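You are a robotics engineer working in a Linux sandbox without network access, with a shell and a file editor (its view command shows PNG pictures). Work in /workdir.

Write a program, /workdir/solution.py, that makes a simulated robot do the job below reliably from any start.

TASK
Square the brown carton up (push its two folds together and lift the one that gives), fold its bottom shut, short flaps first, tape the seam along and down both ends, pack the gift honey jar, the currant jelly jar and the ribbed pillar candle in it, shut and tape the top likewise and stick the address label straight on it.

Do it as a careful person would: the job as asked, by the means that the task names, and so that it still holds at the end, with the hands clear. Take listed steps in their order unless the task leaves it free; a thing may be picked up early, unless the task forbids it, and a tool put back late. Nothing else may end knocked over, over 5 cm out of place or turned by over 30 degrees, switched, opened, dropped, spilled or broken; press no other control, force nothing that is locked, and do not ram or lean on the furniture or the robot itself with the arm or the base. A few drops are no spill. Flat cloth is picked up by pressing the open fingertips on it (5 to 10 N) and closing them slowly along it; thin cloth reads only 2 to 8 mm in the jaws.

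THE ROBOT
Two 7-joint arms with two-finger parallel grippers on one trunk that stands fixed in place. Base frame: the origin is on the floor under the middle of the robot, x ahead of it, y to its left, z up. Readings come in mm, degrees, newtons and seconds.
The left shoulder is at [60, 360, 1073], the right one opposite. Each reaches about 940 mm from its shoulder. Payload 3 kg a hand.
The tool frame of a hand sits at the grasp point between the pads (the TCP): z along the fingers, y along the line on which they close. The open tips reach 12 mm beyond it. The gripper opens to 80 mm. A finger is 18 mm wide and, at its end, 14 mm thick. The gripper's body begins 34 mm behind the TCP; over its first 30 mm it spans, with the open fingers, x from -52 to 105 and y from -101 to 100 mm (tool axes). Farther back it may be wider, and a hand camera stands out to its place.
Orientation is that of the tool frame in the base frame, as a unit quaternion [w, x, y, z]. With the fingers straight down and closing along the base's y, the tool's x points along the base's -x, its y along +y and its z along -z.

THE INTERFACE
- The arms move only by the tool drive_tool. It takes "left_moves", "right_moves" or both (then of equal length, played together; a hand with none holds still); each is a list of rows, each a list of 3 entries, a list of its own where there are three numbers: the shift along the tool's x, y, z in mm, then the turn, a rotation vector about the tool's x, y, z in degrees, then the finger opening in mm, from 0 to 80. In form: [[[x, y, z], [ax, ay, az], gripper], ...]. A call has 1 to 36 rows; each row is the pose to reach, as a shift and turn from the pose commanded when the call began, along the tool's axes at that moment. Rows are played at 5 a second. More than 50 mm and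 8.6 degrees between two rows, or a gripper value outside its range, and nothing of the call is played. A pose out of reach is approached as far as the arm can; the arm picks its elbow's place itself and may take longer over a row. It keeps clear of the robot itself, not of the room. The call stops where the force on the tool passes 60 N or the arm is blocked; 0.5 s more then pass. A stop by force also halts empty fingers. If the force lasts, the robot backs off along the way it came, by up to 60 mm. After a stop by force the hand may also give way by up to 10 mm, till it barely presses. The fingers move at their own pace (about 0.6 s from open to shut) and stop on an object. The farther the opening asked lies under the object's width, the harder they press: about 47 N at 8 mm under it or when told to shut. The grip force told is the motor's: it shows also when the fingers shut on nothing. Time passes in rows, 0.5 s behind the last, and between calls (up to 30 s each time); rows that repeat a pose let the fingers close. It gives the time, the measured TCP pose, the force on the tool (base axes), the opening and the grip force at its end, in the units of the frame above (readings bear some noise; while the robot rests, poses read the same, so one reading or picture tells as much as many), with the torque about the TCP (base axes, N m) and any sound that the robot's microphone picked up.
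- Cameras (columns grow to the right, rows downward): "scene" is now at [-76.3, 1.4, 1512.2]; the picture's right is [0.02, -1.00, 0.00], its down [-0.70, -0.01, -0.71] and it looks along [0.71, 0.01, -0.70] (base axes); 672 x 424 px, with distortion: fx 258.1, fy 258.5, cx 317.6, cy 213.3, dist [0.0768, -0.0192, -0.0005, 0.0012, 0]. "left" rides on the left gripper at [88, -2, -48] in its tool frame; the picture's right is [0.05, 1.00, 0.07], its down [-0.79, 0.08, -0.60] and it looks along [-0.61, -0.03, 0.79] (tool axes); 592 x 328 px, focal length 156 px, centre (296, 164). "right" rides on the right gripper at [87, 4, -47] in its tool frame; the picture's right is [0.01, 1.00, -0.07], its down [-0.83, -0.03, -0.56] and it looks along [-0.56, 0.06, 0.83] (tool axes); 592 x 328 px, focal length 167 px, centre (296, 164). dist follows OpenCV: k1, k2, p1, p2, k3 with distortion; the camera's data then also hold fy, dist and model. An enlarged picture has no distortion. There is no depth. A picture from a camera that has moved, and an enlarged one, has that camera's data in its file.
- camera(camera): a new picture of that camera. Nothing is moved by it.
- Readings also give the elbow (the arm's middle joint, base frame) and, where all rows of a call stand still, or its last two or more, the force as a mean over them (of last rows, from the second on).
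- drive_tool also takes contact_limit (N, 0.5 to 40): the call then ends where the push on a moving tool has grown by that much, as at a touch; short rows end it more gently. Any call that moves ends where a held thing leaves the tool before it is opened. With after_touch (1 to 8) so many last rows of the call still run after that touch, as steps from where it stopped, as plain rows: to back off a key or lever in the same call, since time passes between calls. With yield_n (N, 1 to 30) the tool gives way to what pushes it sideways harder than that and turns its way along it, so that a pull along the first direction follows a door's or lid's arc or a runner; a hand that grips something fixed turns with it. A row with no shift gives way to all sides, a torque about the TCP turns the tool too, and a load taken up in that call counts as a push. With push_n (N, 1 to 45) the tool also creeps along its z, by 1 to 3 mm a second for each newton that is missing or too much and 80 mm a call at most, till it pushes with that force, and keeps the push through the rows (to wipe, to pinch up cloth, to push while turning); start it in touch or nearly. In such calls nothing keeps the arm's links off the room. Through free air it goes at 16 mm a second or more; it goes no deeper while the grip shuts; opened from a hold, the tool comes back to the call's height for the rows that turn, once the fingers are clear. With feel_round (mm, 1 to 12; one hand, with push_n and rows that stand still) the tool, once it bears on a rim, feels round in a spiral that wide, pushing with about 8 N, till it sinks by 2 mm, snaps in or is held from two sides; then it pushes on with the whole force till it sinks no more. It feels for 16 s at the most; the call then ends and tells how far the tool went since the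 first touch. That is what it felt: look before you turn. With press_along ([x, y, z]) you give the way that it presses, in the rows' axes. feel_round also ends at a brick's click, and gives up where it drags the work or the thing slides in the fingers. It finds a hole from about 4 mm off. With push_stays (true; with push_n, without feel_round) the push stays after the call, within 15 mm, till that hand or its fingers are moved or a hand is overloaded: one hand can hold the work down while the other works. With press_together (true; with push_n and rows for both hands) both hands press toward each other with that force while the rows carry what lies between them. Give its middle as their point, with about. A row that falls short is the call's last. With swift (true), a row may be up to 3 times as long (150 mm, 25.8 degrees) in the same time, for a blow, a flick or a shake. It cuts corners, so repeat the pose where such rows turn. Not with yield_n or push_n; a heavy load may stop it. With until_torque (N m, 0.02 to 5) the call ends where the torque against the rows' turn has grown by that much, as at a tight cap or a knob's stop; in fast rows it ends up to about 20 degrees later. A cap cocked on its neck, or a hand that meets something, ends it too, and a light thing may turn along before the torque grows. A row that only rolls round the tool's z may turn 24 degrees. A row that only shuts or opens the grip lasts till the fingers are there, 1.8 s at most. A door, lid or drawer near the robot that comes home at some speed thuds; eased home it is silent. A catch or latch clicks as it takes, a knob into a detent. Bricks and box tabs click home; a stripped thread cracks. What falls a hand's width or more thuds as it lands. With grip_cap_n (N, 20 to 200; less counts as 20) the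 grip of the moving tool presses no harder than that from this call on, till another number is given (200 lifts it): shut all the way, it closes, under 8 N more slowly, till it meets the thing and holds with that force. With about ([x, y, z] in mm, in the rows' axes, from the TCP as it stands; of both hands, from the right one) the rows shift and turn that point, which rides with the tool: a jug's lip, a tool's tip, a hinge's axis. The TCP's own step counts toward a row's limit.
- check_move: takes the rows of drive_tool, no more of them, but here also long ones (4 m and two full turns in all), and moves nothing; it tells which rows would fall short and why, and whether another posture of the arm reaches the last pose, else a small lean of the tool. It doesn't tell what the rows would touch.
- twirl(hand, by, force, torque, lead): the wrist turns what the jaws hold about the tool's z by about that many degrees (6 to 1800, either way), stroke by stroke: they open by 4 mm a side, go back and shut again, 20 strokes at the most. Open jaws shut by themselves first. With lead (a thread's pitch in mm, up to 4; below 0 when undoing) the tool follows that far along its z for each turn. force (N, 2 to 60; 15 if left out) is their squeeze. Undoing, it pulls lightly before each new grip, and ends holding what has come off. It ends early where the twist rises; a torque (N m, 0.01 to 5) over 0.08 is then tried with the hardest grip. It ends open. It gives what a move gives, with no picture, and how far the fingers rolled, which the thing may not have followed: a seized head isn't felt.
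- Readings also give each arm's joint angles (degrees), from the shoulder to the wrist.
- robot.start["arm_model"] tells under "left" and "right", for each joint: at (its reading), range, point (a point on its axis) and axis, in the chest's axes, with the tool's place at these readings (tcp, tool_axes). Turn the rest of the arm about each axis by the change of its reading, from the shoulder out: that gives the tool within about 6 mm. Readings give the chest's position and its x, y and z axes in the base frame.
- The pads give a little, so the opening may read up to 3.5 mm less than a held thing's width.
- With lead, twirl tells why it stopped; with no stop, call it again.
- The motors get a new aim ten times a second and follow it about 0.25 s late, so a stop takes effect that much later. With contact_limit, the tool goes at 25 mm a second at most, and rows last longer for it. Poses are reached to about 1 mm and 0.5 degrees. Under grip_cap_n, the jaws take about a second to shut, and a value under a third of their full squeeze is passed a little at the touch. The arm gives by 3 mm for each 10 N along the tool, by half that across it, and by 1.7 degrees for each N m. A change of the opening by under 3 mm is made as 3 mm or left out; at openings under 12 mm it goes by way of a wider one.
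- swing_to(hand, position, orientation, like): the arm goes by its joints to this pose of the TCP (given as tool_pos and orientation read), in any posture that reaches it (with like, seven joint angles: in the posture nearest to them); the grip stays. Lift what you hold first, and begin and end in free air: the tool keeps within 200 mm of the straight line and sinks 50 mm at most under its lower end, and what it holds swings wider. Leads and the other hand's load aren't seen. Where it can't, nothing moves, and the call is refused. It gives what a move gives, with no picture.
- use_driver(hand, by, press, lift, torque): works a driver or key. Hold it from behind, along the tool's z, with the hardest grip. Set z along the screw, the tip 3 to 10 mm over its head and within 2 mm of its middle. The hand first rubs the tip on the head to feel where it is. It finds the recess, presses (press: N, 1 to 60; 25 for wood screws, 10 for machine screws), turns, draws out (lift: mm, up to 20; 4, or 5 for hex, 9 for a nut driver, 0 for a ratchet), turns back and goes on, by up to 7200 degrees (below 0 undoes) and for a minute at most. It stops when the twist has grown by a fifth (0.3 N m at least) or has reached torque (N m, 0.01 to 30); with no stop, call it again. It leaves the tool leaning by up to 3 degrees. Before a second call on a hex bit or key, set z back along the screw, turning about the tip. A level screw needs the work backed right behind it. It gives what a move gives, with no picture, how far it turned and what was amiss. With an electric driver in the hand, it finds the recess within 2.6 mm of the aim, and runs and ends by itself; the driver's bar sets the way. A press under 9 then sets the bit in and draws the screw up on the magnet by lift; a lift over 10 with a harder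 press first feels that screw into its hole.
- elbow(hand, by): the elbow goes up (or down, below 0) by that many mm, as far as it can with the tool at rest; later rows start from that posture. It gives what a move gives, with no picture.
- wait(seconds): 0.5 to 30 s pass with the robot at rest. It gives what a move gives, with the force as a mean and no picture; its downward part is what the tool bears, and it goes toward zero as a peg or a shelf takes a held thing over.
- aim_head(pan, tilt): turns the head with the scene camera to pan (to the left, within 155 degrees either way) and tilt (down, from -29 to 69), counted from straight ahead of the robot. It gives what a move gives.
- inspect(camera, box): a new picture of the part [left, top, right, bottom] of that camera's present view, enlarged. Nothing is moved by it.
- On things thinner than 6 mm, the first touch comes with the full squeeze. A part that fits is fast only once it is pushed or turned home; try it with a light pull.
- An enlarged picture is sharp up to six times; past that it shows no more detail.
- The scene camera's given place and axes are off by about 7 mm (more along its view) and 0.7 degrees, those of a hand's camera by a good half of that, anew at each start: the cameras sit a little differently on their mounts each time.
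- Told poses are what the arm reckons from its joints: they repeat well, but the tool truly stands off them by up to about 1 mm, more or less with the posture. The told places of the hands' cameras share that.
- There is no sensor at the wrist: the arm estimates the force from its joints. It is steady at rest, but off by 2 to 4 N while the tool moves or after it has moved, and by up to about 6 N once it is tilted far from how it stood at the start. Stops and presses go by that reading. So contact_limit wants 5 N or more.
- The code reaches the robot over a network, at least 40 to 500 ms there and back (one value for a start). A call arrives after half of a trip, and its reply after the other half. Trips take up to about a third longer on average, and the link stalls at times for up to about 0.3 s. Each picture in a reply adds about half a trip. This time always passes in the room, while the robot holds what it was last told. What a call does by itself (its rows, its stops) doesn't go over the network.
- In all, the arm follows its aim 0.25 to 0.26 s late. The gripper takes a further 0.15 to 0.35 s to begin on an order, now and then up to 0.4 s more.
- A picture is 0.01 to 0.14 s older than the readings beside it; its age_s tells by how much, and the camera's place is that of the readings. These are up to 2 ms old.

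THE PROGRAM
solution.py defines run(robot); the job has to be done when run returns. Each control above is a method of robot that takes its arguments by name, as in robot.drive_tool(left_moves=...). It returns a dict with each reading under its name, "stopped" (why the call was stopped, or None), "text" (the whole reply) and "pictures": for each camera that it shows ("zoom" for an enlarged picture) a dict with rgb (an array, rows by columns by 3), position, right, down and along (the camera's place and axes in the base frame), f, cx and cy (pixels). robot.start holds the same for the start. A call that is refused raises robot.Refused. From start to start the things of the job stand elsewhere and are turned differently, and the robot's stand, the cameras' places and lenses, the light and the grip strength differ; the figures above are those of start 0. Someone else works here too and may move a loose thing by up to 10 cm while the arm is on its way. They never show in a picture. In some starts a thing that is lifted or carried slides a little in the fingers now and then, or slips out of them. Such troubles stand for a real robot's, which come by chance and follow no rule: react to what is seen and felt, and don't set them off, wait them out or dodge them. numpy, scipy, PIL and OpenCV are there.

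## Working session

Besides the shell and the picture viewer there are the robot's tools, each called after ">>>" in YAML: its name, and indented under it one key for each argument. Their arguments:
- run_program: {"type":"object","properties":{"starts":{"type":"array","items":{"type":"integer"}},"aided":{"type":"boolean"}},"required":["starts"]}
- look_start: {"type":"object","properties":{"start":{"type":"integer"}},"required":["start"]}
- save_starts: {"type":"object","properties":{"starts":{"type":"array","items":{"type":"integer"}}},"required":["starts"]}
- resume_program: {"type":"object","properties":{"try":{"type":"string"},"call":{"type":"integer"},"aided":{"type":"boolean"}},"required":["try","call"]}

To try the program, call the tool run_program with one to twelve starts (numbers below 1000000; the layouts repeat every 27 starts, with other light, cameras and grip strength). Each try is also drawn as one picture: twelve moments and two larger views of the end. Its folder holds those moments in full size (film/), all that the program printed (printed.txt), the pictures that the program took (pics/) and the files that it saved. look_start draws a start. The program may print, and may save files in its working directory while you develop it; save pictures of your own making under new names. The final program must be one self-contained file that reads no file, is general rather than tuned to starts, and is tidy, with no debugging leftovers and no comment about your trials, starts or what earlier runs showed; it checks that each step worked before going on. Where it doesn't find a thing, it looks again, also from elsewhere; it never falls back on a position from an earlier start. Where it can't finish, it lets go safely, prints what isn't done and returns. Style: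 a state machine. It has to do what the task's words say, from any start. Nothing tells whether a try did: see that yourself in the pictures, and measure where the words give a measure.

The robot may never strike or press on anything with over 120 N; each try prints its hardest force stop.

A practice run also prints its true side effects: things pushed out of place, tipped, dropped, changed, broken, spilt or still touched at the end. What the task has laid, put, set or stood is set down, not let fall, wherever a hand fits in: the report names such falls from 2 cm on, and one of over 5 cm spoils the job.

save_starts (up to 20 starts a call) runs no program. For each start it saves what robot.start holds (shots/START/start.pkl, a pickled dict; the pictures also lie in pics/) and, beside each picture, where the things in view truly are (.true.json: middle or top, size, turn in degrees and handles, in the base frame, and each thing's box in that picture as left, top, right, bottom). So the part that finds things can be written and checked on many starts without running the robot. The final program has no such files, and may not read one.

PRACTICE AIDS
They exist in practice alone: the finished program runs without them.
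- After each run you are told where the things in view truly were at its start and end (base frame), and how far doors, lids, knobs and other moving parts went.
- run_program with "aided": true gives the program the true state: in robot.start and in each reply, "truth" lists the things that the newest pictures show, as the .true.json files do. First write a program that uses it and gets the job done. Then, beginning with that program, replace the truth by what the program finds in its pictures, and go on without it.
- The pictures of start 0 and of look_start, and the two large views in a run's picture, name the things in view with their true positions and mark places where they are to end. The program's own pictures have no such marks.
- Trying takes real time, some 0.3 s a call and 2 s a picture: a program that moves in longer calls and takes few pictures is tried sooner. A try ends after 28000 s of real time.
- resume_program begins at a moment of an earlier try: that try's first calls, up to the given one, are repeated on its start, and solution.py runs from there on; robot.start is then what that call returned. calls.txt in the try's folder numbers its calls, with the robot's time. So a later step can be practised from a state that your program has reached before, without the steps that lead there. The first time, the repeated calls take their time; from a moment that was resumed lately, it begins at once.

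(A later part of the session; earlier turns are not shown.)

```bash
cd /workdir/dev; cat src/60_job.py | sed -n 330,790p
```

```text
        bot.jaws(hand, 0, grip_cap_n=35)
        require(abs(bot.gap(hand) - 2 * good.body) < 7, f"the {good.name} is not in the jaws")
        self.holding(hand, script["carry"])
        bot.both(script["carry"], step=10, hold=2)
        self.set_down(hand, 30)
        bot.gently(script["leave"], 14)
        bot.park()
        return "find_good"

    def approach_flat(self, script):
        """Brings the hands down beside the flat carton, if that still lies as it did."""
        self.bot.both(self.bot.begin([script])["approach"][:1], hold=1)
        now = self.eyes.lying_carton(self.flat)
        require(all(norm(now.at(fold) - self.flat.at(fold)) < 6 for fold in (-110, 270)), "the carton has been moved")
        self.bot.both(script["approach"][1:], hold=2)

    def nudge(self):
        bot, script = self.bot, self.opening.nudge
        self.approach_flat(script)
        bot.gently(script["push"], 14)
        bot.both(script["leave"], step=20)
        bot.park()
        return "survey"

    # ------------------------------------------------------------ states: the carton

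    def square(self):
        bot, lying = self.bot, self.opening.lying
        script = square_script(self.flat, lying)
        self.approach_flat(script)
        bot.both(script["land"], step=8, hold=1)
        bot.both(script["squeeze"], step=5, hold=2)
        bot.both(script["give"], step=12, hold=1)
        bot.both(script["open"], step=4, hold=1)
        bot.both(script["clear"])
        bot.both(script["lean"], step=10)
        bot.both(script["crease"], step=3, contact_limit=14)
        bot.both(script["leave"], step=10)
        bot.park()
        self.lying = self.eyes.seek("right", self.eyes.lying_carton, replace(lying, corner=80), (15, 15, 6, 12))
        require(55 < self.lying.corner < 105 and abs(self.lying.yaw - lying.yaw) < 25, "the carton has not opened")
        return "stand_up"

    def find_fold(self):
        """Looks how far a broken-off try has opened the carton."""
        eyes = self.eyes
        with suppress(Trouble):
            found = eyes.lying_carton(replace(self.flat, corner=30), (15, 15, 6, 6), (2, 15, 45, 60, 80))
            if found.corner > 6 and eyes.fit > 0.42:
                self.flat = self.lying = found
                return "stand_up" if found.corner > 55 else "square"
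        return "survey"

    def stand_up(self):
        bot = self.bot
        self.box = Box(self.layout.spot + Z * ON_FLAPS, WORK_YAW, self.lying.corner)
        script = bot.begin([stand_script(self.lying, self.box, slant) for slant in (20, 30, 12)])
        bot.both(script["approach"])
        bot.reach(script["reach"])
        bot.jaws("right", 0, grip_cap_n=25)
        require(bot.gap("right") > 2, "the flap is not in the jaws")
        self.holding("right", script["raise"])
        bot.both(script["raise"], hold=2)
        bot.both(script["set down"], step=6, hold=1)
        self.held = None
        bot.jaws("right", 30)
        bot.both(script["leave"])
        bot.park()
        return "find_tube"

    def find_tube(self):
        """Looks whether the opened carton stands or still lies."""
        eyes = self.eyes
        with suppress(Trouble):
            self.lying = eyes.lying_carton(self.lying, (15, 15, 6, 4))
        lying_fit = eyes.fit
        with suppress(Trouble):
            self.see(UPRIGHT)
        require(max(lying_fit, eyes.fit) > 0.4, "the opened carton is not to be seen")
        if lying_fit > eyes.fit:
            return "stand_up"
        self.done("squaring the carton")
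        return self.due()

    def find_carton(self):
        """Looks how far a broken-off step has got with the flaps."""
        self.see(*set(product(*zip(self.flaps, self.aimed_flaps))))
        if self.eyes.is_shut(self.box):
            self.see(SHUT)
            return "hold_shut"
        return self.due()

    def on_spot(self):
        """The carton as it should stand for the work on its flaps."""
        return replace(self.box, c=vec(*self.layout.spot[:2], self.box.c[2]), yaw=WORK_YAW + 90 - self.box.corner)

    def fetch_carton(self):
        bot, steepest = self.bot, np.abs(self.flaps).min()
        flaps = [(wall, angle) for wall, angle in zip(WALLS, self.flaps) if abs(angle) < steepest + 14]
        script = bot.begin([drag_script(hand, self.box, self.on_spot(), *flap, side)
                            for flap in flaps[::-1] for hand in HANDS[::-1] for side in (1, -1)])
        hand, = lanes(script)
        bot.both(script["approach"])
        bot.reach(script["straddle"])
        bot.jaws(hand, 0, grip_cap_n=25)
        require(bot.gap(hand) > 2, "the flap is not in the jaws")
        self.box = self.on_spot()
        bot.both(script["draw"], step=10, hold=2)
        bot.jaws(hand, 44)
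        bot.both(script["leave"], step=20)
        bot.park()
        self.see()
        return self.due()

    def spread(self):
        bot, found, self.box = self.bot, self.box, self.on_spot()
        self.aimed_flaps = FLARED if self.bottom_shut else ONE_OUT
        script = bot.begin([spread_script(found, self.box, self.bottom_shut)])
        bot.both(script["approach"])
        bot.reach(script["straddle"])
        bot.jaws("left", 0, grip_cap_n=25)
        bot.both(script["draw"], step=10, hold=2)
        bot.bear("left", 18)
        bot.both(script["enter"], step=25)
        bot.gently(script["bend right"])
        bot.both(script["off right"], step=20)
        if self.bottom_shut:
            bot.both(script["anchor"], step=15, hold=2)
            bot.bear("right", 30)
        bot.jaws("left", 44)
        if self.bottom_shut:
            bot.gently(script["bend left"])
            bot.both(script["off left"], step=20)
            bot.gently(script["bend near"])
        bot.both(script["leave"], step=25)
        bot.park()
        self.see(self.aimed_flaps)
        require(self.due() != "spread", "the long flaps have not stayed open")
        return self.due()

    def fold_short(self):
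        bot, found = self.bot, self.box
        goals = [Box(vec(*self.layout.spot[:2], found.c[2]), WORK_YAW + more) for more in (0, -4)]
        self.aimed_flaps = *SPRUNG[:2], *self.flaps[2:]
        creased = self.flaps[0] - self.flaps[1]
        first, second = HANDS if (creased > 0 if abs(creased) > 35 else found.corner > 90) else HANDS[::-1]
        furthest = 106 if self.bottom_shut else 112
        scripts = [short_flaps_script(found, goal, first, self.bottom_shut, furthest) for goal in goals]
        script = bot.begin(scripts)
        self.box = goals[scripts.index(script)]
        bot.both(script["approach"])
        bot.reach(script["straddle"])
        bot.jaws(second, 0, grip_cap_n=25)
        bot.both(script["draw"], step=10, hold=2)
        bot.both(script["behind first"], step=25)
        bot.bear(second, 16)
        bot.gently(script["tip first"])
        bot.both(script["square"], step=5, hold=1)
        self.crease_between_walls(script, first, second)
        bot.both(script["anchor"], step=15, hold=2)
        bot.bear(first, 26)
        bot.jaws(second, 16)
        bot.both(script["behind second"], step=25)
        bot.gently(script["crease second"])
        bot.both(script["leave"], step=20)
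        bot.park()
        require(min(self.see(self.aimed_flaps)[:2]) > 40, "the short flaps have not stayed folded")
        return self.due()

    def crease_between_walls(self, script, first, holder):
        """A short flap jams unless the carton is quite square; it is then kept under push while the holder draws on."""
        bot, path, limit = self.bot, script["crease first"], 26
        for aside in (0 if self.bottom_shut else 7, 10, 10, 10, -40, -10):
            bot.shift(holder, self.box.v * aside, step=4)
            bot.bear(holder, 16)
            for _ in range(2):
                if not bot.both(path, step=10, hold=2, contact_limit=limit):
                    return bot.both(script["square"], step=5)
                path, limit = path[-2:], 14
            with suppress(Trouble):
                bot.bear(first, 15)
        raise Trouble("the short flap jams")

    def fold_long(self):
        bot, self.aimed_flaps = self.bot, SPRUNG
        script = bot.begin([long_flaps_script(self.box, self.flaps, sides, pitch)
                            for pitch in (0, 15) for sides in SIDES])
        bot.both(script["approach"], step=30)
        if self.flaps[WALLS.index(RIGHT)] < 10:
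            bot.gently(script["keep"])
            bot.bear("right", 26)
        bot.gently(script["fold left"])
        bot.bear("left", 22)
        bot.both(script["behind right"], step=25)
        bot.gently(script["fold right"])
        bot.bear("right", 18)
        bot.both(script["release"], step=20)
        bot.gently(script["fork"])
        bot.bear("left", 18)
        bot.both(script["leave"], step=30)
        bot.park("right")
        self.see(SHUT)
        require(self.eyes.is_shut(self.box), "the long flaps are not held shut")
        self.holds_flaps = True
        return "find_gun"

    def hold_shut(self):
        """Takes hold of flaps that a first try at taping keeps nearly shut."""
        bot, fork = self.bot, fork_pose(self.box, 90, 36)
        script = bot.begin([{"approach": lefts([fork.up(60)]), "fork": lefts([fork.up(-4)]),
                             "later": lefts([brace_pose(self.box, 0)])}])
        bot.both(script["approach"])
        bot.gently(script["fork"])
        bot.bear("left", 18)
        self.holds_flaps = True
        return "find_gun"

    def turn_over(self):
        bot, box, spot = self.bot, self.box, self.layout.spot
        goals = [Box(spot + vec(0, aside, ON_BOTTOM), yaw) for aside, yaw in ((-20, -20), (-40, -14))]
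        scripts = [flip_script(box, goal, (16, 0), kind) for goal in goals for kind in (0, 1, -1)]
        script = bot.begin(scripts)
        bot.both(script["approach"], step=30)
        self.poke_in(script)
        bot.jaws("right", 0, grip_cap_n=25)
        require(bot.gap("right") > 2, "the flap is not in the jaws")
        bot.both(script["clear"], step=25, hold=1)
        self.holding("right", script["roll"])
        bot.both(script["roll"], step=20, hold=1)
        bot.reach(script["set down"], 18, 15)
        self.held = None
        bot.jaws("right", 24)
        bot.both(script["leave"], step=12, hold=1)
        bot.park()
        self.box = goals[scripts.index(script) // 3]
        return "find_side_up"

    def poke_in(self, script):
        """A long flap that has got bent inward blocks the short one; rocking the carton on it straightens it."""
        bot, box = self.bot, self.box

        def gives_way():
            bot.bear("left", 30)
            return not bot.both(script["reach"], step=5, hold=2, contact_limit=18)

        for _ in range(TRIES):
            bot.both(script["brace"], step=4, hold=2)
            if gives_way():
                return
            bot.bear("left", 30)
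            left, right = bot.aim["left"], bot.aim["right"].by(box.u * 4)
            bot.both([(left.by(box.v * aside), right.by(box.v * aside)) for aside in (0, -18, 14, 0)], step=3, hold=1)
            if gives_way():
                return
            bot.both(script["ease off"], step=8, hold=2)
        raise Trouble("the short flap does not give way to the finger")

    def find_side_up(self):
        """Looks whether the taped side is up or down; the outline is the same either way."""
        def standing(height):
            return replace(self.box, c=vec(*self.box.c[:2], self.eyes.table + height))

        self.box, self.aimed_flaps = standing(ON_BOTTOM), UPRIGHT
        self.see(UPRIGHT)
        if not self.eyes.seam_is_taped(standing(ON_FLAPS)):
            return self.due()
        self.box = standing(ON_FLAPS)
        self.see(SHUT)
        return "turn_over"

    # ------------------------------------------------------------ states: tape

    def find_gun(self):
        """Looks for the gun; once taken, it has to lie again as it did."""
        self.gun = gun = self.eyes.seek("right", self.eyes.gun)
        home = self.gun_home or gun
        if gun.corner != home.corner or norm(gun.c - home.c) > 22 or abs(wrap(gun.yaw - home.yaw)) > 13:
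            return "return_gun"
        self.gun_home = None
        return "fetch_gun" if self.holds_flaps else "check_tape"

    def return_gun(self):
        bot, carton = self.bot, card_balls(slabs(self.box, self.flaps, SHUT if self.bottom_shut else UPRIGHT))
        toward = np.sign((self.gun.c[:2] - SHOULDERS["right"]) @ self.gun.v[:2])
        for lean, roll in product((GOOD_LEAN, 0, -25), (0, 12 * toward, 22 * toward)):
            scripts = [return_script(self.gun, self.gun_home, lean, roll, side, way)
                       for side in (0, 1) for way in (0, 1)]
            scripts = [{"stay": lefts([bot.aim["left"]]), **script} for script in scripts
                       if clearance(hand_balls(script), carton) > 5]
            if bot.can_follow(scripts, ["left"]):
                break
        script = bot.begin(scripts, ["left"])
        bot.both(script["approach"])
        bot.reach(script["reach"])
        bot.jaws("right", 0, grip_cap_n=20)
        require(abs(bot.gap("right") - 26) < 9, "the gun's handle is not in the jaws")
        self.holding("right", script["lay"][::-1], script["carry"][::-1])
        bot.both(script["lift"], step=15, hold=3)
        bot.both(script["carry"], step=20, angle=5, hold=3)
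        bot.reach(script["lay"], 20, 15)
        self.held = None
        bot.jaws("right", 40)
        bot.both(script["leave"], step=20)
        bot.park("right")
        return "find_gun"

    def fetch_gun(self):
        bot, eyes, gun = self.bot, self.eyes, self.gun
        grasp = Pose(gun.at(*GUN_GRASP[:2], 28), turn(Z, gun.yaw) @ GUN_TO_TOOL, 0)
        self.taping = script = bot.begin([tape_script(self.box, grasp, bot.aim["left"], kind) for kind in (0, 1, -1)],
                                         staying=["left"], loads={"right": GUN_BALLS})
        bot.go("right", script["approach"][0][1], hold=1)
        if self.has_moved(gun.c, eyes.gun_near(gun, "right").c, 12):
            bot.park("right")
            return "find_gun"
        self.gun_home = gun
        bot.both(script["approach"][1:])
        bot.reach(script["reach"])
        bot.jaws("right", 0, grip_cap_n=200)
        require(abs(bot.gap("right") - 21) < 5, "the gun's handle is not in the jaws")
        self.holding("right", script["lay"], script["back"][::-1])
        bot.both(script["lift"], step=20)
        bot.both(script["bring"], step=30)
        return "tape"

    def tape(self):
        bot, script, run = self.bot, self.taping, TapeRun(self.bot, self.box)
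        self.holds_flaps = False
        bot.bear("left", run.HOLD)
        bot.both(script["true up"], step=10, hold=2)
        bot.both(script["rise"], step=20)
        run.land(50, -60, 70)
        lay = rights([pose.by(pose.R[:, 0] * run.slid) for _, pose in script["lay"]])
        self.holding("right", lay, script["back"][::-1])
        require(run.slid < 38, "the gun has slid far out of the jaws")
        run.climb()
        run.land(96, 0, 40)
        run.roll_to(70)
        bot.both(script["change"][:-1], step=20, hold=1)
        bot.settle("left")
        bot.go("left", script["change"][-1][0].up(-3), step=8, hold=2)
        bot.bear("left", run.HOLD)
        run.roll_to(-95)
        run.descend()
        run.cut()
        bot.both(script["back"], step=30)
        bot.both(lay, step=20, hold=2)
        self.set_down("right", 30)
        bot.move(left=[bot.aim["left"].up(70)], right=[bot.aim["right"].up(110)], step=20)
        bot.park()
        return "find_gun"

    def check_tape(self):
        bot, eyes = self.bot, self.eyes
        self.see(SHUT)
        require(eyes.is_shut(self.box) and eyes.seam_is_taped(self.box), "the seam is not taped all along")
        require(eyes.end_is_taped(self.box, -1, "scene"), "the near end is not taped")
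        bot.both(bot.begin([peek_script(self.box, lean) for lean in (10, 0, -10)])["peek"], hold=2)
        require(eyes.end_is_taped(self.box, 1, "right"), "the far end is not taped")
        bot.park()
        if self.bottom_shut:
            self.done("taping its top")
            return "make_room"
        self.done("taping its bottom")
        return "turn_over"

    # ------------------------------------------------------------ states: goods and label

    def ways_into(self, good, place, camera):
        """The scripts that take a good to a place in the carton, where the hand's camera has to point a given way."""
        box, start = self.box, self.goods[good]
        spins = (camera - box.yaw) % 360 - vec(0, 360) if box.holds(start) else vec(0, 45, -45, 90, -90, 180, -180)
        return [carry_script(hand, grip, place + Z * good.grip, camera - yaw, 190)
                for hand in sorted(HANDS, key=lambda hand: max(stretch(hand, place), stretch(hand, start)))
                if stretch(hand, start) < 770 for yaw, grip in self.grips(hand, good, camera - spins)]

    def pack(self):
        """Fills the next place in the carton. Where no hand reaches both good and place, it goes by the last place."""
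        if not self.unpacked:
            self.done("packing")
            return "fold_short"
        self.find_goods()
        box = self.box
        berths = [(box.at(along, across, 2 * CARD - ON_BOTTOM), box.yaw + camera, goods)
                  for along, across, camera, goods in BERTHS]
        stowed = {i: good for i, (place, _, goods) in enumerate(berths[:-1]) for good in goods
                  if norm(self.goods[good] - place) < 36}
        due = berths[min(set(range(len(berths))) - set(stowed))]
        waiting = sorted((good for good in due[2] if good not in stowed.values()), key=self.unpacked.count)
        for (place, camera, goods), good in product((due, berths[-1]), waiting):
            scripts = self.ways_into(good, place, camera) if good in goods else []
            if all(norm(place - other) > 45 for other in self.goods.values()) and self.bot.can_follow(scripts):
                self.carry(good, place, scripts)
                self.see()
                return "pack"
        self.move_aside(waiting[-1])
        return "pack"

    def make_room(self):
        """Pushes the parcel aside if it stands where the hand has to go for the label."""
        bot, box = self.bot, self.box
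        self.label = self.eyes.seek("left", self.eyes.label)
        script = label_script(self.label, label_place(box))
        hand = hand_balls({part: script[part] for part in ("approach", "reach")})
        travel = next(travel for travel in range(0, 500, 10)
                      if clearance(card_balls(slabs(replace(box, c=box.at(0, -travel)), SHUT, SHUT)), hand) > 12)
        if travel == 0:
            return "take_label"
        script = bot.begin([shove_script(box, travel + 10)])
        bot.both(script["approach"])
        bot.gently(script["push"], 16)
        bot.both(script["leave"], step=20)
        bot.park()
        self.box = replace(box, c=box.at(0, -travel - 10))
        self.see()
        return "make_room"

    def take_label(self):
        bot = self.bot
        self.labelling = script = bot.begin([label_script(self.label, label_place(self.box))])
        bot.both(script["approach"], step=25)
        bot.reach(script["reach"])
        bot.jaws("left", 0, grip_cap_n=25)
        bot.both(script["peel"], step=6, hold=2)
        require(not self.eyes.label_near(self.label, "left"), "the label has stayed on its feeder")
        bot.both(script["carry"], step=20, hold=2)
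        return "stick_label"

    def stick_label(self):
        bot, script, place = self.bot, self.labelling, label_place(self.box)
        bot.both(script["lay"], step=8, hold=2)
        dabbing = bot.begin([dab_script(place, lean, script) for lean in (25, 18, 10)], staying=["left"])
        bot.both(dabbing["approach"], step=25)
        self.dab(dabbing["first dab"])
        bot.jaws("left", 10)
        bot.both(script["let go"], step=6)
        bot.both(script["leave"], step=25)
        bot.park("left")
        self.dab(dabbing["dabs"])
        bot.shift("right", Z * 80, step=20)
        bot.park()
        return "check_label"

    def dab(self, dabs):
        bot = self.bot
        for _, dab in dabs:
            bot.go("right", bot.aim["right"].up(10), dab.up(10), step=10, hold=1)
            require(bot.touch("right", -Z * 25), "the lid is not felt under the label")
            bot.bear("right", 14)

    def check_label(self):
        self.see(SHUT)
        label = self.eyes.label_near(label_place(self.box))
        require(label, "the label does not lie flat on the lid")
        if abs(wrap(label.yaw - self.box.yaw, 180)) < 6:
            self.done("labelling")
        return "end"


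def run(robot):
    Job(robot).run()
```

```bash
cd /workdir/dev; cat src/10_base.py src/30_bot.py
```

```text
"""Sets a flat carton up, tapes its bottom, packs three goods, tapes its top and labels it.

The job is a state machine (class Job). Lengths are in mm, angles in degrees, forces in N,
places in the robot's base frame.
"""
import math
from collections import Counter
from contextlib import suppress
from dataclasses import dataclass, replace
from functools import cached_property, partial
from itertools import islice, permutations, product

import cv2
import numpy as np
from scipy import ndimage
from scipy.optimize import least_squares
from scipy.spatial.transform import Rotation

HANDS = ("left", "right")
X, Y, Z = np.eye(3)


class Trouble(Exception):
    """A step did not go as it should."""


def require(condition, complaint):
    if not condition:
        raise Trouble(complaint)


# ---------------------------------------------------------------- geometry

def vec(*values):
    return np.array(values, float)


def norm(v):
    return float(np.linalg.norm(v))


def unit(v):
    return np.asarray(v, float) / norm(v)


def sin(angle):
    return math.sin(math.radians(angle))


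def cos(angle):
    return math.cos(math.radians(angle))


def heading(angle):
    """The level unit vector at this azimuth."""
    return vec(cos(angle), sin(angle), 0)


def azimuth(v):
    return math.degrees(math.atan2(v[1], v[0]))


def wrap(angle, period=360):
    return (angle + period / 2) % period - period / 2


def turn(axis, angle):
    return Rotation.from_rotvec(unit(axis) * angle, degrees=True).as_matrix()


def turn_between(a, b):
    """The rotation vector, in the axes of a, that turns a into b."""
    return Rotation.from_matrix(a.T @ b).as_rotvec(degrees=True)


def axes(z, x=None, y=None):
    """Tool axes with this z, and with x or y as near to the given one as can be."""
    z = unit(z)
    if x is None:
        x = np.cross(y, z)
    x = unit(x - z * (x @ z))
    return np.column_stack([x, np.cross(z, x), z])


def leaning(toward, angle):
    """The fingers' direction when the back of the hand leans toward a level direction."""
    return -Z * cos(angle) - toward * sin(angle)


@dataclass(frozen=True, eq=False)
class Pose:
    """Place and axes of a hand's grasp point, and its finger opening."""
    p: np.ndarray
    R: np.ndarray
    gap: float

    @staticmethod
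    def touching(point, R, spot, gap):
        """The pose that puts a spot of the hand, given in tool axes, on a point."""
        return Pose(point - R @ np.asarray(spot, float), R, gap)

    def by(self, shift):
        return replace(self, p=self.p + shift)

    def up(self, height):
        return self.by(Z * height)

    def jaws(self, gap):
        return replace(self, gap=gap)

    def toward(self, other, share):
        step = Rotation.from_rotvec(turn_between(self.R, other.R) * share, degrees=True)
        return Pose(self.p + (other.p - self.p) * share, self.R @ step.as_matrix(), other.gap)

    def steps_to(self, other, length, angle):
        need = max(norm(other.p - self.p) / length, norm(turn_between(self.R, other.R)) / angle)
        return max(1, math.ceil(need - 1e-6))


# ---------------------------------------------------------------- moving the robot

PARKED = {"left": Pose(vec(400, 450, 1300), axes(-Z, y=Y), 80),
          "right": Pose(vec(400, -450, 1300), axes(-Z, y=Y), 80)}


@dataclass
class Plan:
    """Paths for one or both hands, and the postures to begin them in."""
    margin: float
    paths: dict
    postures: dict
    choice: int


class Bot:
    """Drives the hands through poses of the base frame."""

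    def __init__(self, robot):
        self.robot = robot
        self.now = dict(robot.start)
        self.arms = {}
        self.aim = {}
        self.floor = 800.0
        for hand in HANDS:
            self.arms[hand] = Arm(robot.start["arm_model"][hand], np.array(self.now["chest position"]),
                                  self.now["chest axes"])
            self.aim[hand] = self.pose(hand)
        self.home = {hand: self.joints(hand) for hand in HANDS}

    def call(self, name, **arguments):
        try:
            reply = getattr(self.robot, name)(**arguments)
        except self.robot.Refused as refusal:
            raise Trouble(f"the robot refused {name}: {refusal}") from None
        self.now.update(reply)
        return reply

    def pose(self, hand):
        w, x, y, z = self.now[hand + "_orientation"]
        return Pose(vec(*self.now[hand + "_tool_pos"]), Rotation.from_quat([x, y, z, w]).as_matrix(),
                    float(np.clip(self.gap(hand), 0, 80)))

    def gap(self, hand):
        return self.now[hand + "_finger_gap"]

    def force(self, hand):
        return vec(*self.now[hand + "_force"])

    def torque(self, hand):
        return vec(*self.now[hand + "_torque"])

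    def joints(self, hand):
        return vec(*self.now[hand + "_joint angles"])

    def settle(self, hand):
        """Takes the hand to be where it is measured; true while it bears on nothing."""
        self.aim[hand] = self.pose(hand).jaws(self.aim[hand].gap)

    def move(self, step=40.0, angle=7.5, hold=0, **arguments):
        """Plays the paths given as left= and right= together. Tells whether a touch ended them."""
        paths = {hand: arguments.pop(hand) for hand in HANDS if hand in arguments}
        rows = {hand: [self.aim[hand]] for hand in paths}
        for i in range(max(len(path) for path in paths.values())):
            legs = {hand: (rows[hand][-1], path[min(i, len(path) - 1)]) for hand, path in paths.items()}
            count = max(a.steps_to(b, step, angle) for a, b in legs.values())
            for hand, (a, b) in legs.items():
                rows[hand] += [a.toward(b, k / count) for k in range(1, count + 1)]
        rows = {hand: poses[1:] + poses[-1:] * hold for hand, poses in rows.items()}
        while any(rows.values()):
            count = min(36, *(len(poses) for poses in rows.values()))
            while any(self._turned_far(hand, poses[:count]) for hand, poses in rows.items()):
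                count -= 1
            if self._play({hand: poses[:count] for hand, poses in rows.items()}, arguments):
                return True
            rows = {hand: poses[count:] for hand, poses in rows.items()}
        return False

    def _turned_far(self, hand, poses):
        return any(norm(turn_between(self.aim[hand].R, pose.R)) > 160 for pose in poses)

    def _play(self, rows, options):
        moves = {}
        for hand, poses in rows.items():
            start = self.aim[hand]
            moves[hand + "_moves"] = [[(start.R.T @ (pose.p - start.p)).tolist(),
                                       turn_between(start.R, pose.R).tolist(), float(pose.gap)]
                                      for pose in poses]
        stopped = self.call("drive_tool", **moves, **options)["stopped"]
        for hand, poses in rows.items():
            self.aim[hand] = poses[-1]
        short = [hand for hand in rows if self.pose(hand).steps_to(self.aim[hand], 25, 9) > 1]
        if stopped or short:
            for hand in HANDS if stopped else rows:
                self.settle(hand)
        if short and not stopped:
            raise Trouble(f"the {short[0]} hand fell short")
        if stopped and "as much as was asked" not in stopped:
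            raise Trouble(stopped)
        return bool(stopped)

    def go(self, hand, *path, **options):
        return self.move(**{hand: list(path)}, **options)

    def both(self, pairs, **options):
        """Plays pairs (left pose, right pose), in which None holds still."""
        paths = {}
        for hand, poses in zip(HANDS, zip(*pairs)):
            if any(poses):
                last = self.aim[hand]
                paths[hand] = [last := pose or last for pose in poses]
        return self.move(**paths, **options)

    def gently(self, pairs, limit=26):
        """Plays pairs slowly, and gives up where a hand meets more resistance than limit."""
        if self.both(pairs, step=10, hold=2, contact_limit=limit):
            raise Trouble("a hand met something in its way")

    def reach(self, pairs, limit=9, leeway=4):
        """Plays pairs slowly up to a touch, and gives up where that comes more than leeway short of their end."""
        self.both(pairs, step=10, hold=2, contact_limit=limit)
        require(all(norm(goal.p - self.aim[hand].p) < leeway for hand, goal in zip(HANDS, pairs[-1]) if goal),
                "a hand met something in its way")

    def shift(self, hand, by, **options):
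        return self.go(hand, self.aim[hand].by(by), **options)

    def jaws(self, hand, gap, **options):
        self.go(hand, self.aim[hand].jaws(gap), hold=4, **options)

    def touch(self, hand, by, limit=5):
        """Feels its way along a shift till it touches something. Tells whether it did."""
        return self.shift(hand, by, step=3, contact_limit=limit)

    def bear(self, hand, push):
        """Presses down on what the hand already touches, till it does so with this force."""
        for _ in range(7):
            missing = push - self.force(hand)[2]
            if abs(missing) < 4:
                return
            self.shift(hand, -Z * np.clip(0.35 * missing, -4, 6), step=3, hold=2)
        raise Trouble(f"the {hand} hand finds nothing firm to press on")

    def aloft(self, hand, pose):
        """A pose above this one, nearer to the shoulder and clear of the other hand, from where the arm can swing."""
        shoulder = self.arms[hand].points[1]
        out = (pose.p - shoulder) * vec(1, 1, 0)
        p = pose.p - out * max(0.0, 1 - 580 / norm(out))
        y = max(p[1], 120) if hand == "left" else min(p[1], -230)
        return replace(pose, p=vec(p[0], y, max(p[2], self.floor + 270)))

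    def plan(self, choices, staying=(), loads=None):
        """The best of several ways {hand: path}, whose paths run side by side.

        The hands named in staying keep their posture; loads holds balls that ride on a hand.
        """
        best = Plan(-np.inf, {}, {}, -1)
        for choice, paths in enumerate(choices):
            paths = {hand: [self.aim[hand] if hand in staying else self.aloft(hand, path[0])] + path
                     for hand, path in paths.items()}
            tried = {hand: self._candidates(hand, path, hand in staying, (loads or {}).get(hand))
                     for hand, path in paths.items()}
            if any(len(margin) == 0 for _, margin, _, _ in tried.values()):
                continue
            if len(tried) == 1:
                (hand, (postures, margin, effort, _)), = tried.items()
                i = np.argmax(margin - effort)
                plan = Plan(margin[i], paths, {hand: postures[i]}, choice)
            else:
                (ql, ml, el, bl), (qr, mr, er, br) = tried["left"], tried["right"]
                apart = np.minimum(clearance(bl[:, None, :, LIMB_AND_WRIST], br[None]),
                                   clearance(bl[:, None], br[None, :, :, LIMB_AND_WRIST]))
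                margin = np.minimum(np.minimum(ml[:, None], mr[None]), (apart.min(2) - 2) / 2)
                score = margin + 0.2 * (ml[:, None] + mr[None]) - el[:, None] - er[None]
                i, j = np.unravel_index(np.argmax(score), score.shape)
                plan = Plan(margin[i, j], paths, {"left": ql[i], "right": qr[j]}, choice)
            if plan.margin > best.margin + 1:
                best = plan
            if best.margin >= 0.75 * AMPLE:
                break
        return best

    def can_follow(self, scripts, staying=(), loads=None):
        return self.plan([lanes(script) for script in scripts], staying, loads).margin > 2

    def _candidates(self, hand, path, stays, load):
        arm, q = self.arms[hand], self.joints(hand)
        postures = q[None] if stays else arm.postures(path[0], q)
        if len(postures) == 0:
            return postures, [], [], []
        track, margin = arm.follow(postures, path, self.floor, load is not None)
        margin = np.minimum(margin, AMPLE)
        effort = np.abs(postures - q) @ vec(1, 1, 1, 1, 1, 1, 0.3) / 80
        keep = []
        for i in np.argsort(effort - margin):
            if len(keep) < 20 and all(np.abs(postures[i] - postures[k]).max() > 9 for k in keep):
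                keep.append(i)
        balls = arm.balls(track[keep])
        if load is not None:
            riding = np.array([np.c_[pose.p + load[:, :3] @ pose.R.T, load[:, 3]] for pose in path])
            balls = np.concatenate([balls, np.broadcast_to(riding, (len(keep), *riding.shape))], 2)
        return postures[keep], margin[keep], effort[keep], balls

    def swing(self, hand, pose, posture, detours=3):
        """Goes by the joints to a pose high in free air. Where the arm finds no way, it sets out from farther off."""
        if abs(pose.gap - self.aim[hand].gap) > 2:
            self.go(hand, self.aim[hand].jaws(pose.gap))
        x, y, z, w = Rotation.from_matrix(pose.R).as_quat().tolist()
        try:
            reply = self.call("swing_to", hand=hand, position=pose.p.tolist(), orientation=[w, x, y, z],
                              like=posture.tolist())
        except Trouble as refusal:
            require(detours, str(refusal))
            self.shift(hand, 90 * unit(PARKED[hand].p + 100 * X - self.aim[hand].p))
            return self.swing(hand, pose, posture, detours - 1)
        self.settle(hand)
        require(not reply["stopped"], reply["stopped"])

    def begin(self, scripts, staying=(), loads=None):
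        """Picks the script that the arms can follow best, takes its postures, and gives it."""
        plan = self.plan([lanes(script) for script in scripts], staying, loads)
        if plan.margin < 0:
            raise Trouble("the arms cannot reach the work")
        for hand, path in plan.paths.items():
            if hand not in staying:
                self.swing(hand, path[0], plan.postures[hand])
        return scripts[plan.choice]

    def park(self, *hands):
        """Takes the hands up from the work, and then out of the head camera's view."""
        hands = [hand for hand in hands or HANDS if norm(self.aim[hand].p - PARKED[hand].p) > 20]
        if hands:
            with suppress(Trouble):
                self.move(**{hand: [self.aloft(hand, self.aim[hand])] for hand in hands})
        for hand in hands:
            require(self.aim[hand].p[2] > self.floor + 120, f"the {hand} hand does not get clear of the work")
            self.swing(hand, PARKED[hand].jaws(self.aim[hand].gap), self.home[hand])
```

```bash
cd /workdir/dev; cat src/55_tape.py; grep -n "def spread_script" -A42 src/50_scripts.py
```

```text
# ---------------------------------------------------------------- the tape gun
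# Its axes: x from the handle to the roller, y toward the roll, z up as it lies.

ROLLER = vec(139, -54, 0)
ROLLER_RADIUS = 12.0
GUN_GRASP = vec(-42, -18, 0)
GUN_TO_TOOL = np.diag([-1.0, 1.0, -1.0])
GUN_BALLS = np.array([[*GUN_TO_TOOL @ (vec(x, y, 0) - GUN_GRASP), radius]
                      for x, y, radius in ((-135, -18, 22), (-95, -18, 22), (37, 8, 58), (105, -35, 35))])
GUN_HALF_THICKNESS = 28.0
GOOD_LEAN = 32.0
TAPE_DOWN = 43.0
AT_WALL = HALF_LENGTH + ROLLER_RADIUS
UP_WALL, OVER_LID, DOWN_WALL = 0.0, 6.0, 88.0


def gun_pose(roller, travel, pitch, wind=0.0, slid=0.0):
    """The right hand that holds the gun's roller at a point, its handle pitched ahead from upright.

    The wrist is rolled on by wind; slid is how far the handle has come out of the jaws.
    """
    x = -Z * cos(pitch) - travel * sin(pitch)
    y = -travel * cos(pitch) + Z * sin(pitch)
    gun = np.column_stack([x, y, np.cross(x, y)])
    return Pose(roller + gun @ (GUN_GRASP - ROLLER - X * slid), gun @ GUN_TO_TOOL @ turn(Z, wind), 0)


def brace_pose(box, kind):
    """The left hand pressing on the far long flap, clear of the gun's way."""
    point = box.at(-20, 56, LID)
    if kind == 0:
        return Pose.touching(point, axes(leaning(box.v, 28), x=box.v), (FINGER_HALF_WIDTH, 0, FINGER_END), 50)
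    return pusher(point, box.v, 30, kind, 40)


def tape_script(box, grasp, fork, kind):
    """The gun is taken at grasp, run from the far end wall over the lid to the near one, and laid back.

    In a weak grip it sags as it is lifted; pressing its side against the carton's trues it up again.
    """
    def gun(along, up, pitch=OVER_LID, across=0.0, wind=0.0):
        return gun_pose(box.at(along, across, LID + up), -box.u, pitch, wind)

    brace, lifted, beside = brace_pose(box, kind), grasp.up(150), -HALF_WIDTH - GUN_HALF_THICKNESS
    aside, drawn_in = gun(50, 60, across=-230), Pose(vec(600, -560, lifted.p[2] + 50), GUN_TO_TOOL, 0)
    return {"approach": [(fork, lifted.jaws(64)), (None, grasp.up(45).jaws(64))],
            "reach": rights([grasp.jaws(64)]),
            "lift": rights([grasp.up(40), lifted]),
            "bring": rights([drawn_in, aside, gun(40, -50, across=-220)]),
            "true up": rights([gun(40, -50, across=beside + 2)]),
            "rise": rights([gun(40, -50, across=beside - 10), gun(50, 70, across=beside - 10)]),
            "start": rights([gun(AT_WALL + 20, -TAPE_DOWN, UP_WALL, wind=30), gun(AT_WALL, 30, UP_WALL), gun(70, 12)]),
            "change": lefts([fork.up(45), fork.up(60).by(box.v * 90), brace.up(45), brace]),
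            "finish": rights([gun(0, 12), *(gun(-AT_WALL - 10, 14, pitch) for pitch in (OVER_LID, 33, 60, DOWN_WALL)),
                              gun(-AT_WALL, -TAPE_DOWN, DOWN_WALL), gun(-AT_WALL - 25, -TAPE_DOWN, 30)]),
            "back": rights([gun(-AT_WALL - 25, 60, 30), gun(-60, 70, 20, -130), aside, drawn_in, lifted]),
            "lay": rights([grasp.up(15)])}


def return_script(gun, home, lean, roll, side, way):
    """The right hand lifts a stray gun lightly by its butt, so that it dangles, and lays it down at home.

    The hand leans back from the roller by lean and sideways by roll; side picks where its camera is, and way
    how it turns. Half a turn more, made between two good leans, brings an overturned gun onto its proper side.
    """
    def hand(gun, along, up, yaw, tilt):
        point = gun.at(along, GUN_HANDLE[1], GUN_HANDLE[2] + up)
        return Pose.touching(point, tilt @ axes(-Z, x=heading(yaw)), 3 * Z, 0)

    flips = gun.corner != home.corner and lean >= GOOD_LEAN
    home = home if flips else replace(home, corner=gun.corner)
    yaw, spin = gun.yaw + 180 * side, (home.yaw - gun.yaw + 180 * flips) % 360 - 360 * way
    grasp = hand(gun, GUN_BUTT + 22, 0, yaw, turn(gun.u, roll) @ turn(gun.v, -lean))
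    before = grasp.by(-grasp.R[:, 2] * 45).jaws(66)
    midway = Pose(vec(600, -560, gun.c[2] + 480), axes(-Z, x=heading(yaw + spin / 2)), 0)
    laying = [hand(home, along, up, yaw + spin, turn(home.v, -GOOD_LEAN)) for along, up in
              [(30, 320), *((30 - 286 * cos(a), 286 * sin(a)) for a in (90, 80, 70, 60, 45)), (GUN_BUTT, 60),
               (GUN_BUTT + 7, -1)]]
    return {"approach": rights([before.up(120), before]),
            "reach": rights([grasp.jaws(66)]),
            "lift": rights([grasp.up(20), grasp.up(290)]),
            "carry": rights([grasp.up(450).toward(midway, 0.3), midway, laying[0]]),
            "lay": rights(laying[1:]),
            "leave": rights([laying[-1].by(Z * 80 - home.u * 40).jaws(40)])}


def peek_script(box, lean):
    """The right hand holds its camera beyond the far end wall."""
    peek = Pose(box.at(125, 0, LID + 32), axes(leaning(box.u, lean), x=box.u), 80)
    return {"peek": rights([peek.by(Z * 60 - box.u * 40), peek])}


class TapeRun:
    """One pass of the gun's roller up the far end wall, along the seam and down the near end wall.

    Places are those of the roller's axle: along u from the carton's middle, and up from its lid.
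    """
    FAR_PUSH, LID_PUSH, NEAR_PUSH, HOLD = 6.5, 11.0, 8.5, 27.0

    def __init__(self, bot, box):
        self.bot, self.box = bot, box
        self.slid = self.wind = self.along = 0.0
        self.sink = 2.0
        self.tare = np.zeros(3)
        self.unwinds = False

    def go(self, *places, across=0.0, step=10):
        """Takes the roller through places (along, up, pitch)."""
        poses = [gun_pose(self.box.at(along, across, LID + up), -self.box.u, pitch, self.wind, self.slid)
                 for along, up, pitch in places]
        self.bot.go("right", *poses, step=step, angle=5, hold=2)
        self.unwinds |= "heard: rip" in self.bot.now["text"]

    def missing(self, push, outward):
        return push - (self.bot.force("right") - self.tare) @ outward

    def feel(self, by, what):
        """Moves the roller till it touches and tells how far. The stop ends the left hand's push, so renews that."""
        start, holding = self.bot.pose("right").p, self.bot.aim["left"]
        require(self.bot.touch("right", by), f"the gun's roller does not find {what}")
        self.bot.go("left", holding, step=3, hold=2)
        self.bot.bear("left", self.HOLD)
        return norm(self.bot.pose("right").p - start)

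    def land(self, along, across, up):
        """Feels for the lid from above, which tells how far the gun has slid out of the jaws."""
        self.along = along
        self.go((along, up, OVER_LID), across=across, step=20)
        self.tare, depth = self.bot.force("right"), 0
        for _ in range(4):
            farther = self.feel(-Z * (up + 20 - depth), "the lid")
            depth += farther
            if farther < 1.5 or self.missing(2.5, Z) < 0:
                break
        self.slid += up - ROLLER_RADIUS - depth

    def climb(self):
        """The wrist's roll presses the roller on the far wall. That prises weak jaws apart, so it goes by torque."""
        bot = self.bot
        self.go((self.along, 40, OVER_LID), across=-60)
        self.go((AT_WALL + 15, 40, UP_WALL), (AT_WALL + 15, -TAPE_DOWN, UP_WALL), step=25)
        self.go((AT_WALL + 8, -TAPE_DOWN, UP_WALL))
        tare, width = bot.torque("right"), bot.gap("right")
        wanted = self.FAR_PUSH * (ROLLER[0] - GUN_GRASP[0]) / 1000
        self.wind = 2.2 * wanted
        for up in np.linspace(-TAPE_DOWN, 0, 3, endpoint=False):
            while True:
                self.go((AT_WALL, up, UP_WALL), step=6)
                missing = wanted - (tare - bot.torque("right")) @ self.box.v
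                prised = bot.gap("right") > width + 1
                if missing < 0.2 or self.wind > 26:
                    break
                require(prised or self.wind < 12, "the gun's roller does not find the far wall")
                self.wind += 7 if prised else max(1, 2 * missing)
        self.go((AT_WALL, 0, UP_WALL), step=6)
        self.wind = 0.0
        self.go((AT_WALL, 0, UP_WALL), (AT_WALL + 8, 0, UP_WALL), (AT_WALL + 5, 30, UP_WALL))
        require(self.unwinds, "no tape is heard to come off the roll")

    def roll_to(self, end):
        for self.along in (self.along, *np.linspace(self.along, end, math.ceil((self.along - end) / 35) + 1)):
            self.go((self.along, ROLLER_RADIUS - self.sink, OVER_LID))
            self.sink += np.clip(0.18 * self.missing(self.LID_PUSH, Z), -3, 3)

    def descend(self):
        """The gun points at the near wall, so that the push runs along its handle."""
        self.go((-HALF_LENGTH + 2, ROLLER_RADIUS - self.sink, OVER_LID), (-AT_WALL - 4, 18, OVER_LID))
        self.go(*((-AT_WALL - 10, 14, pitch) for pitch in np.linspace(OVER_LID, DOWN_WALL, 7)[1:]),
                (-AT_WALL - 16, -16, DOWN_WALL), (-AT_WALL - 11, -16, DOWN_WALL))
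        self.tare = self.bot.force("right")
        self.along = self.feel(self.box.u * 30, "the near wall") - AT_WALL - 11 + 2
        for up in (-16, *np.linspace(-16, -TAPE_DOWN, 4)):
            self.go((self.along, up, DOWN_WALL), step=6)
            self.along += np.clip(0.25 * self.missing(self.NEAR_PUSH, -self.box.u), -2, 3)

    def cut(self):
        """Tips the handle up till the blade is heard to part the tape."""
        for pitch in (76, 64, 54, *range(46, 19, -5)):
            self.go((self.along, -TAPE_DOWN, pitch))
            if "snap" in self.bot.now["text"]:
                break
            self.along += np.clip(0.8 * self.missing(5, -self.box.u), -3, 4)
        self.go((-AT_WALL - 25, -TAPE_DOWN, pitch))
108:def spread_script(found, box, for_packing):
109-    """Bends the right long flap out, so that a hand fits in; for packing also the left and the near one.
110-
111-    The left hand pinches its flap, draws the carton from where it is found to box, and holds it for the right hand.
112-    Then the right hand holds it for the left.
113-    """
114-    def pinch(box):
115-        return Pose(box.on_flap(LEFT, 0, 70, CARD / 2, -45), axes(-Z, x=-box.u), 0)
116-
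117-    def right(angle):
118-        return Pose.touching(box.on_flap(RIGHT, angle, 64, 0, 45), axes(-Z, x=-box.v),
119-                             (FINGER_HALF_WIDTH, 0, FINGER_END), 0)
120-
121-    def left(angle):
122-        return Pose.touching(box.on_flap(LEFT, angle, 60, 0, -45), axes(-Z, x=-box.u), (0, -22, FINGER_END), 44)
123-
124-    def near(angle):
125-        return Pose.touching(box.on_flap(NEAR, angle, 66, 0), axes(-Z, x=box.v), (0, 35, FINGER_END), 70)
126-
127-    script = {"approach": [(pinch(found).up(55).jaws(44), right(10).by(Z * 60 - box.v * 110))],
128-              "straddle": lefts([pinch(found).jaws(44)]),
129-              "draw": lefts([pinch(found).up(4), pinch(box).up(4), pinch(box).up(-2)]),
130-              "enter": rights([right(10).up(45), right(10)]),
131-              "bend right": rights([right(-angle) for angle in range(0, 121, 15)]),
132-              "off right": rights([right(-90), right(-60), right(-40)])}
133-    if not for_packing:
134-        return {**script, "leave": [(pinch(box).up(60).jaws(44), right(-40).up(80))]}
135-    anchor = Pose.touching(box.at(30, -HALF_WIDTH, LONG_HINGE[1] + 1), axes(leaning(-box.v, 28), x=-box.v),
136-                           (FINGER_HALF_WIDTH, 0, FINGER_END), 60)
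137-    return {**script,
138-            "anchor": rights([anchor.up(25), anchor.up(-3)]),
139-            "bend left": lefts([left(-angle) for angle in np.linspace(0, 100, 8)]),
140-            "off left": lefts([left(-80), left(-55), left(-35), left(-35).up(65), near(26).up(45), near(26)]),
141-            "bend near": lefts([near(angle) for angle in (0, -20, -42)]),
142-            "leave": lefts([near(-15), near(10)]) + [(near(10).up(70), anchor.by(Z * 110 - box.v * 40))]}
143-
144-
145-def short_flaps_script(found, box, first, flared, furthest):
146-    """Creases the short flaps inward: the left hand the near one, the right hand the far one.
147-
148-    While the hand named first does so, the other one pinches its own flap and pulls the carton square by it, into box.
149-    Then the first holds the carton down by the edge of its wall.
150-    """
```

```bash
cd /workdir/dev; cat tr.sh lf.sh; for s in 108/173 109/202; do r=${s%/*}; n=${s#*/}; grep -n "spread" /workdir/runs/${r}_start$n/log.txt | head; done; ls /workdir | head -30
```

```text
#!/bin/bash
# tr.sh RUN[/START] from to [l|r]
d=$(ls -d /workdir/runs/$(printf %03d ${1%/*})_*$([[ $1 == */* ]] && echo start${1#*/}) | head -1)
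awk -F'|' -v a=$2 -v b=$3 -v h=$4 '{split($1,w," "); if(w[1]>=a&&w[1]<=b&&w[3]!="insp"&&w[3]!="swin"){sub(/ [0-9]+s driv/,"",$1); print $1 (h=="r"?"":$2) (h=="l"?"":$3) $4}}' $d/trace.txt | sed 's/[a-z_]*>\([a-z_]*\) /\1 /' | tr -s ' '
#!/bin/bash
# lf.sh RUN : troubles only
for d in $(ls -d /workdir/runs/$(printf %03d $1)_* | sort -V); do echo "## ${d##*start}: $(grep -E '^==|^=(return_gun|fetch_carton|find_fold|stand_good|hold_shut)|^[a-z_]+:|FAIL|BAD|STOP|EXC|label on|thud|backing' $d/log.txt | grep -vE '^   lyin.*FAIL' | cut -c1-${2:-130} | tr '\n' ' ' | tr -s ' ')"; done
17:=spread@124
33:=spread@305
34: [319] spread:13 r 662,-236,845 F-1,1,-0 g60 STOP  row 8 (right hand): the force on the tool passed its limit at 60 N (the re
35:spread: stopped in row 8 (right hand): the force on the tool passed its limit a ['bot.both(script["anchor"], step=15, hold=2)']  @319
38:=spread@329
23:=spread@179
39:=spread@362
40: [377] spread:13 r 650,-276,853 F3,-1,2 g60 STOP  row 8 (right hand): the force on the tool passed its limit at 60 N (the re
41:spread: stopped in row 8 (right hand): the force on the tool passed its limit a ['bot.both(script["anchor"], step=15, hold=2)']  @377
44:=spread@387
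__pycache__
dev
log.txt
pics
runs
shots
solution.py
start0
```

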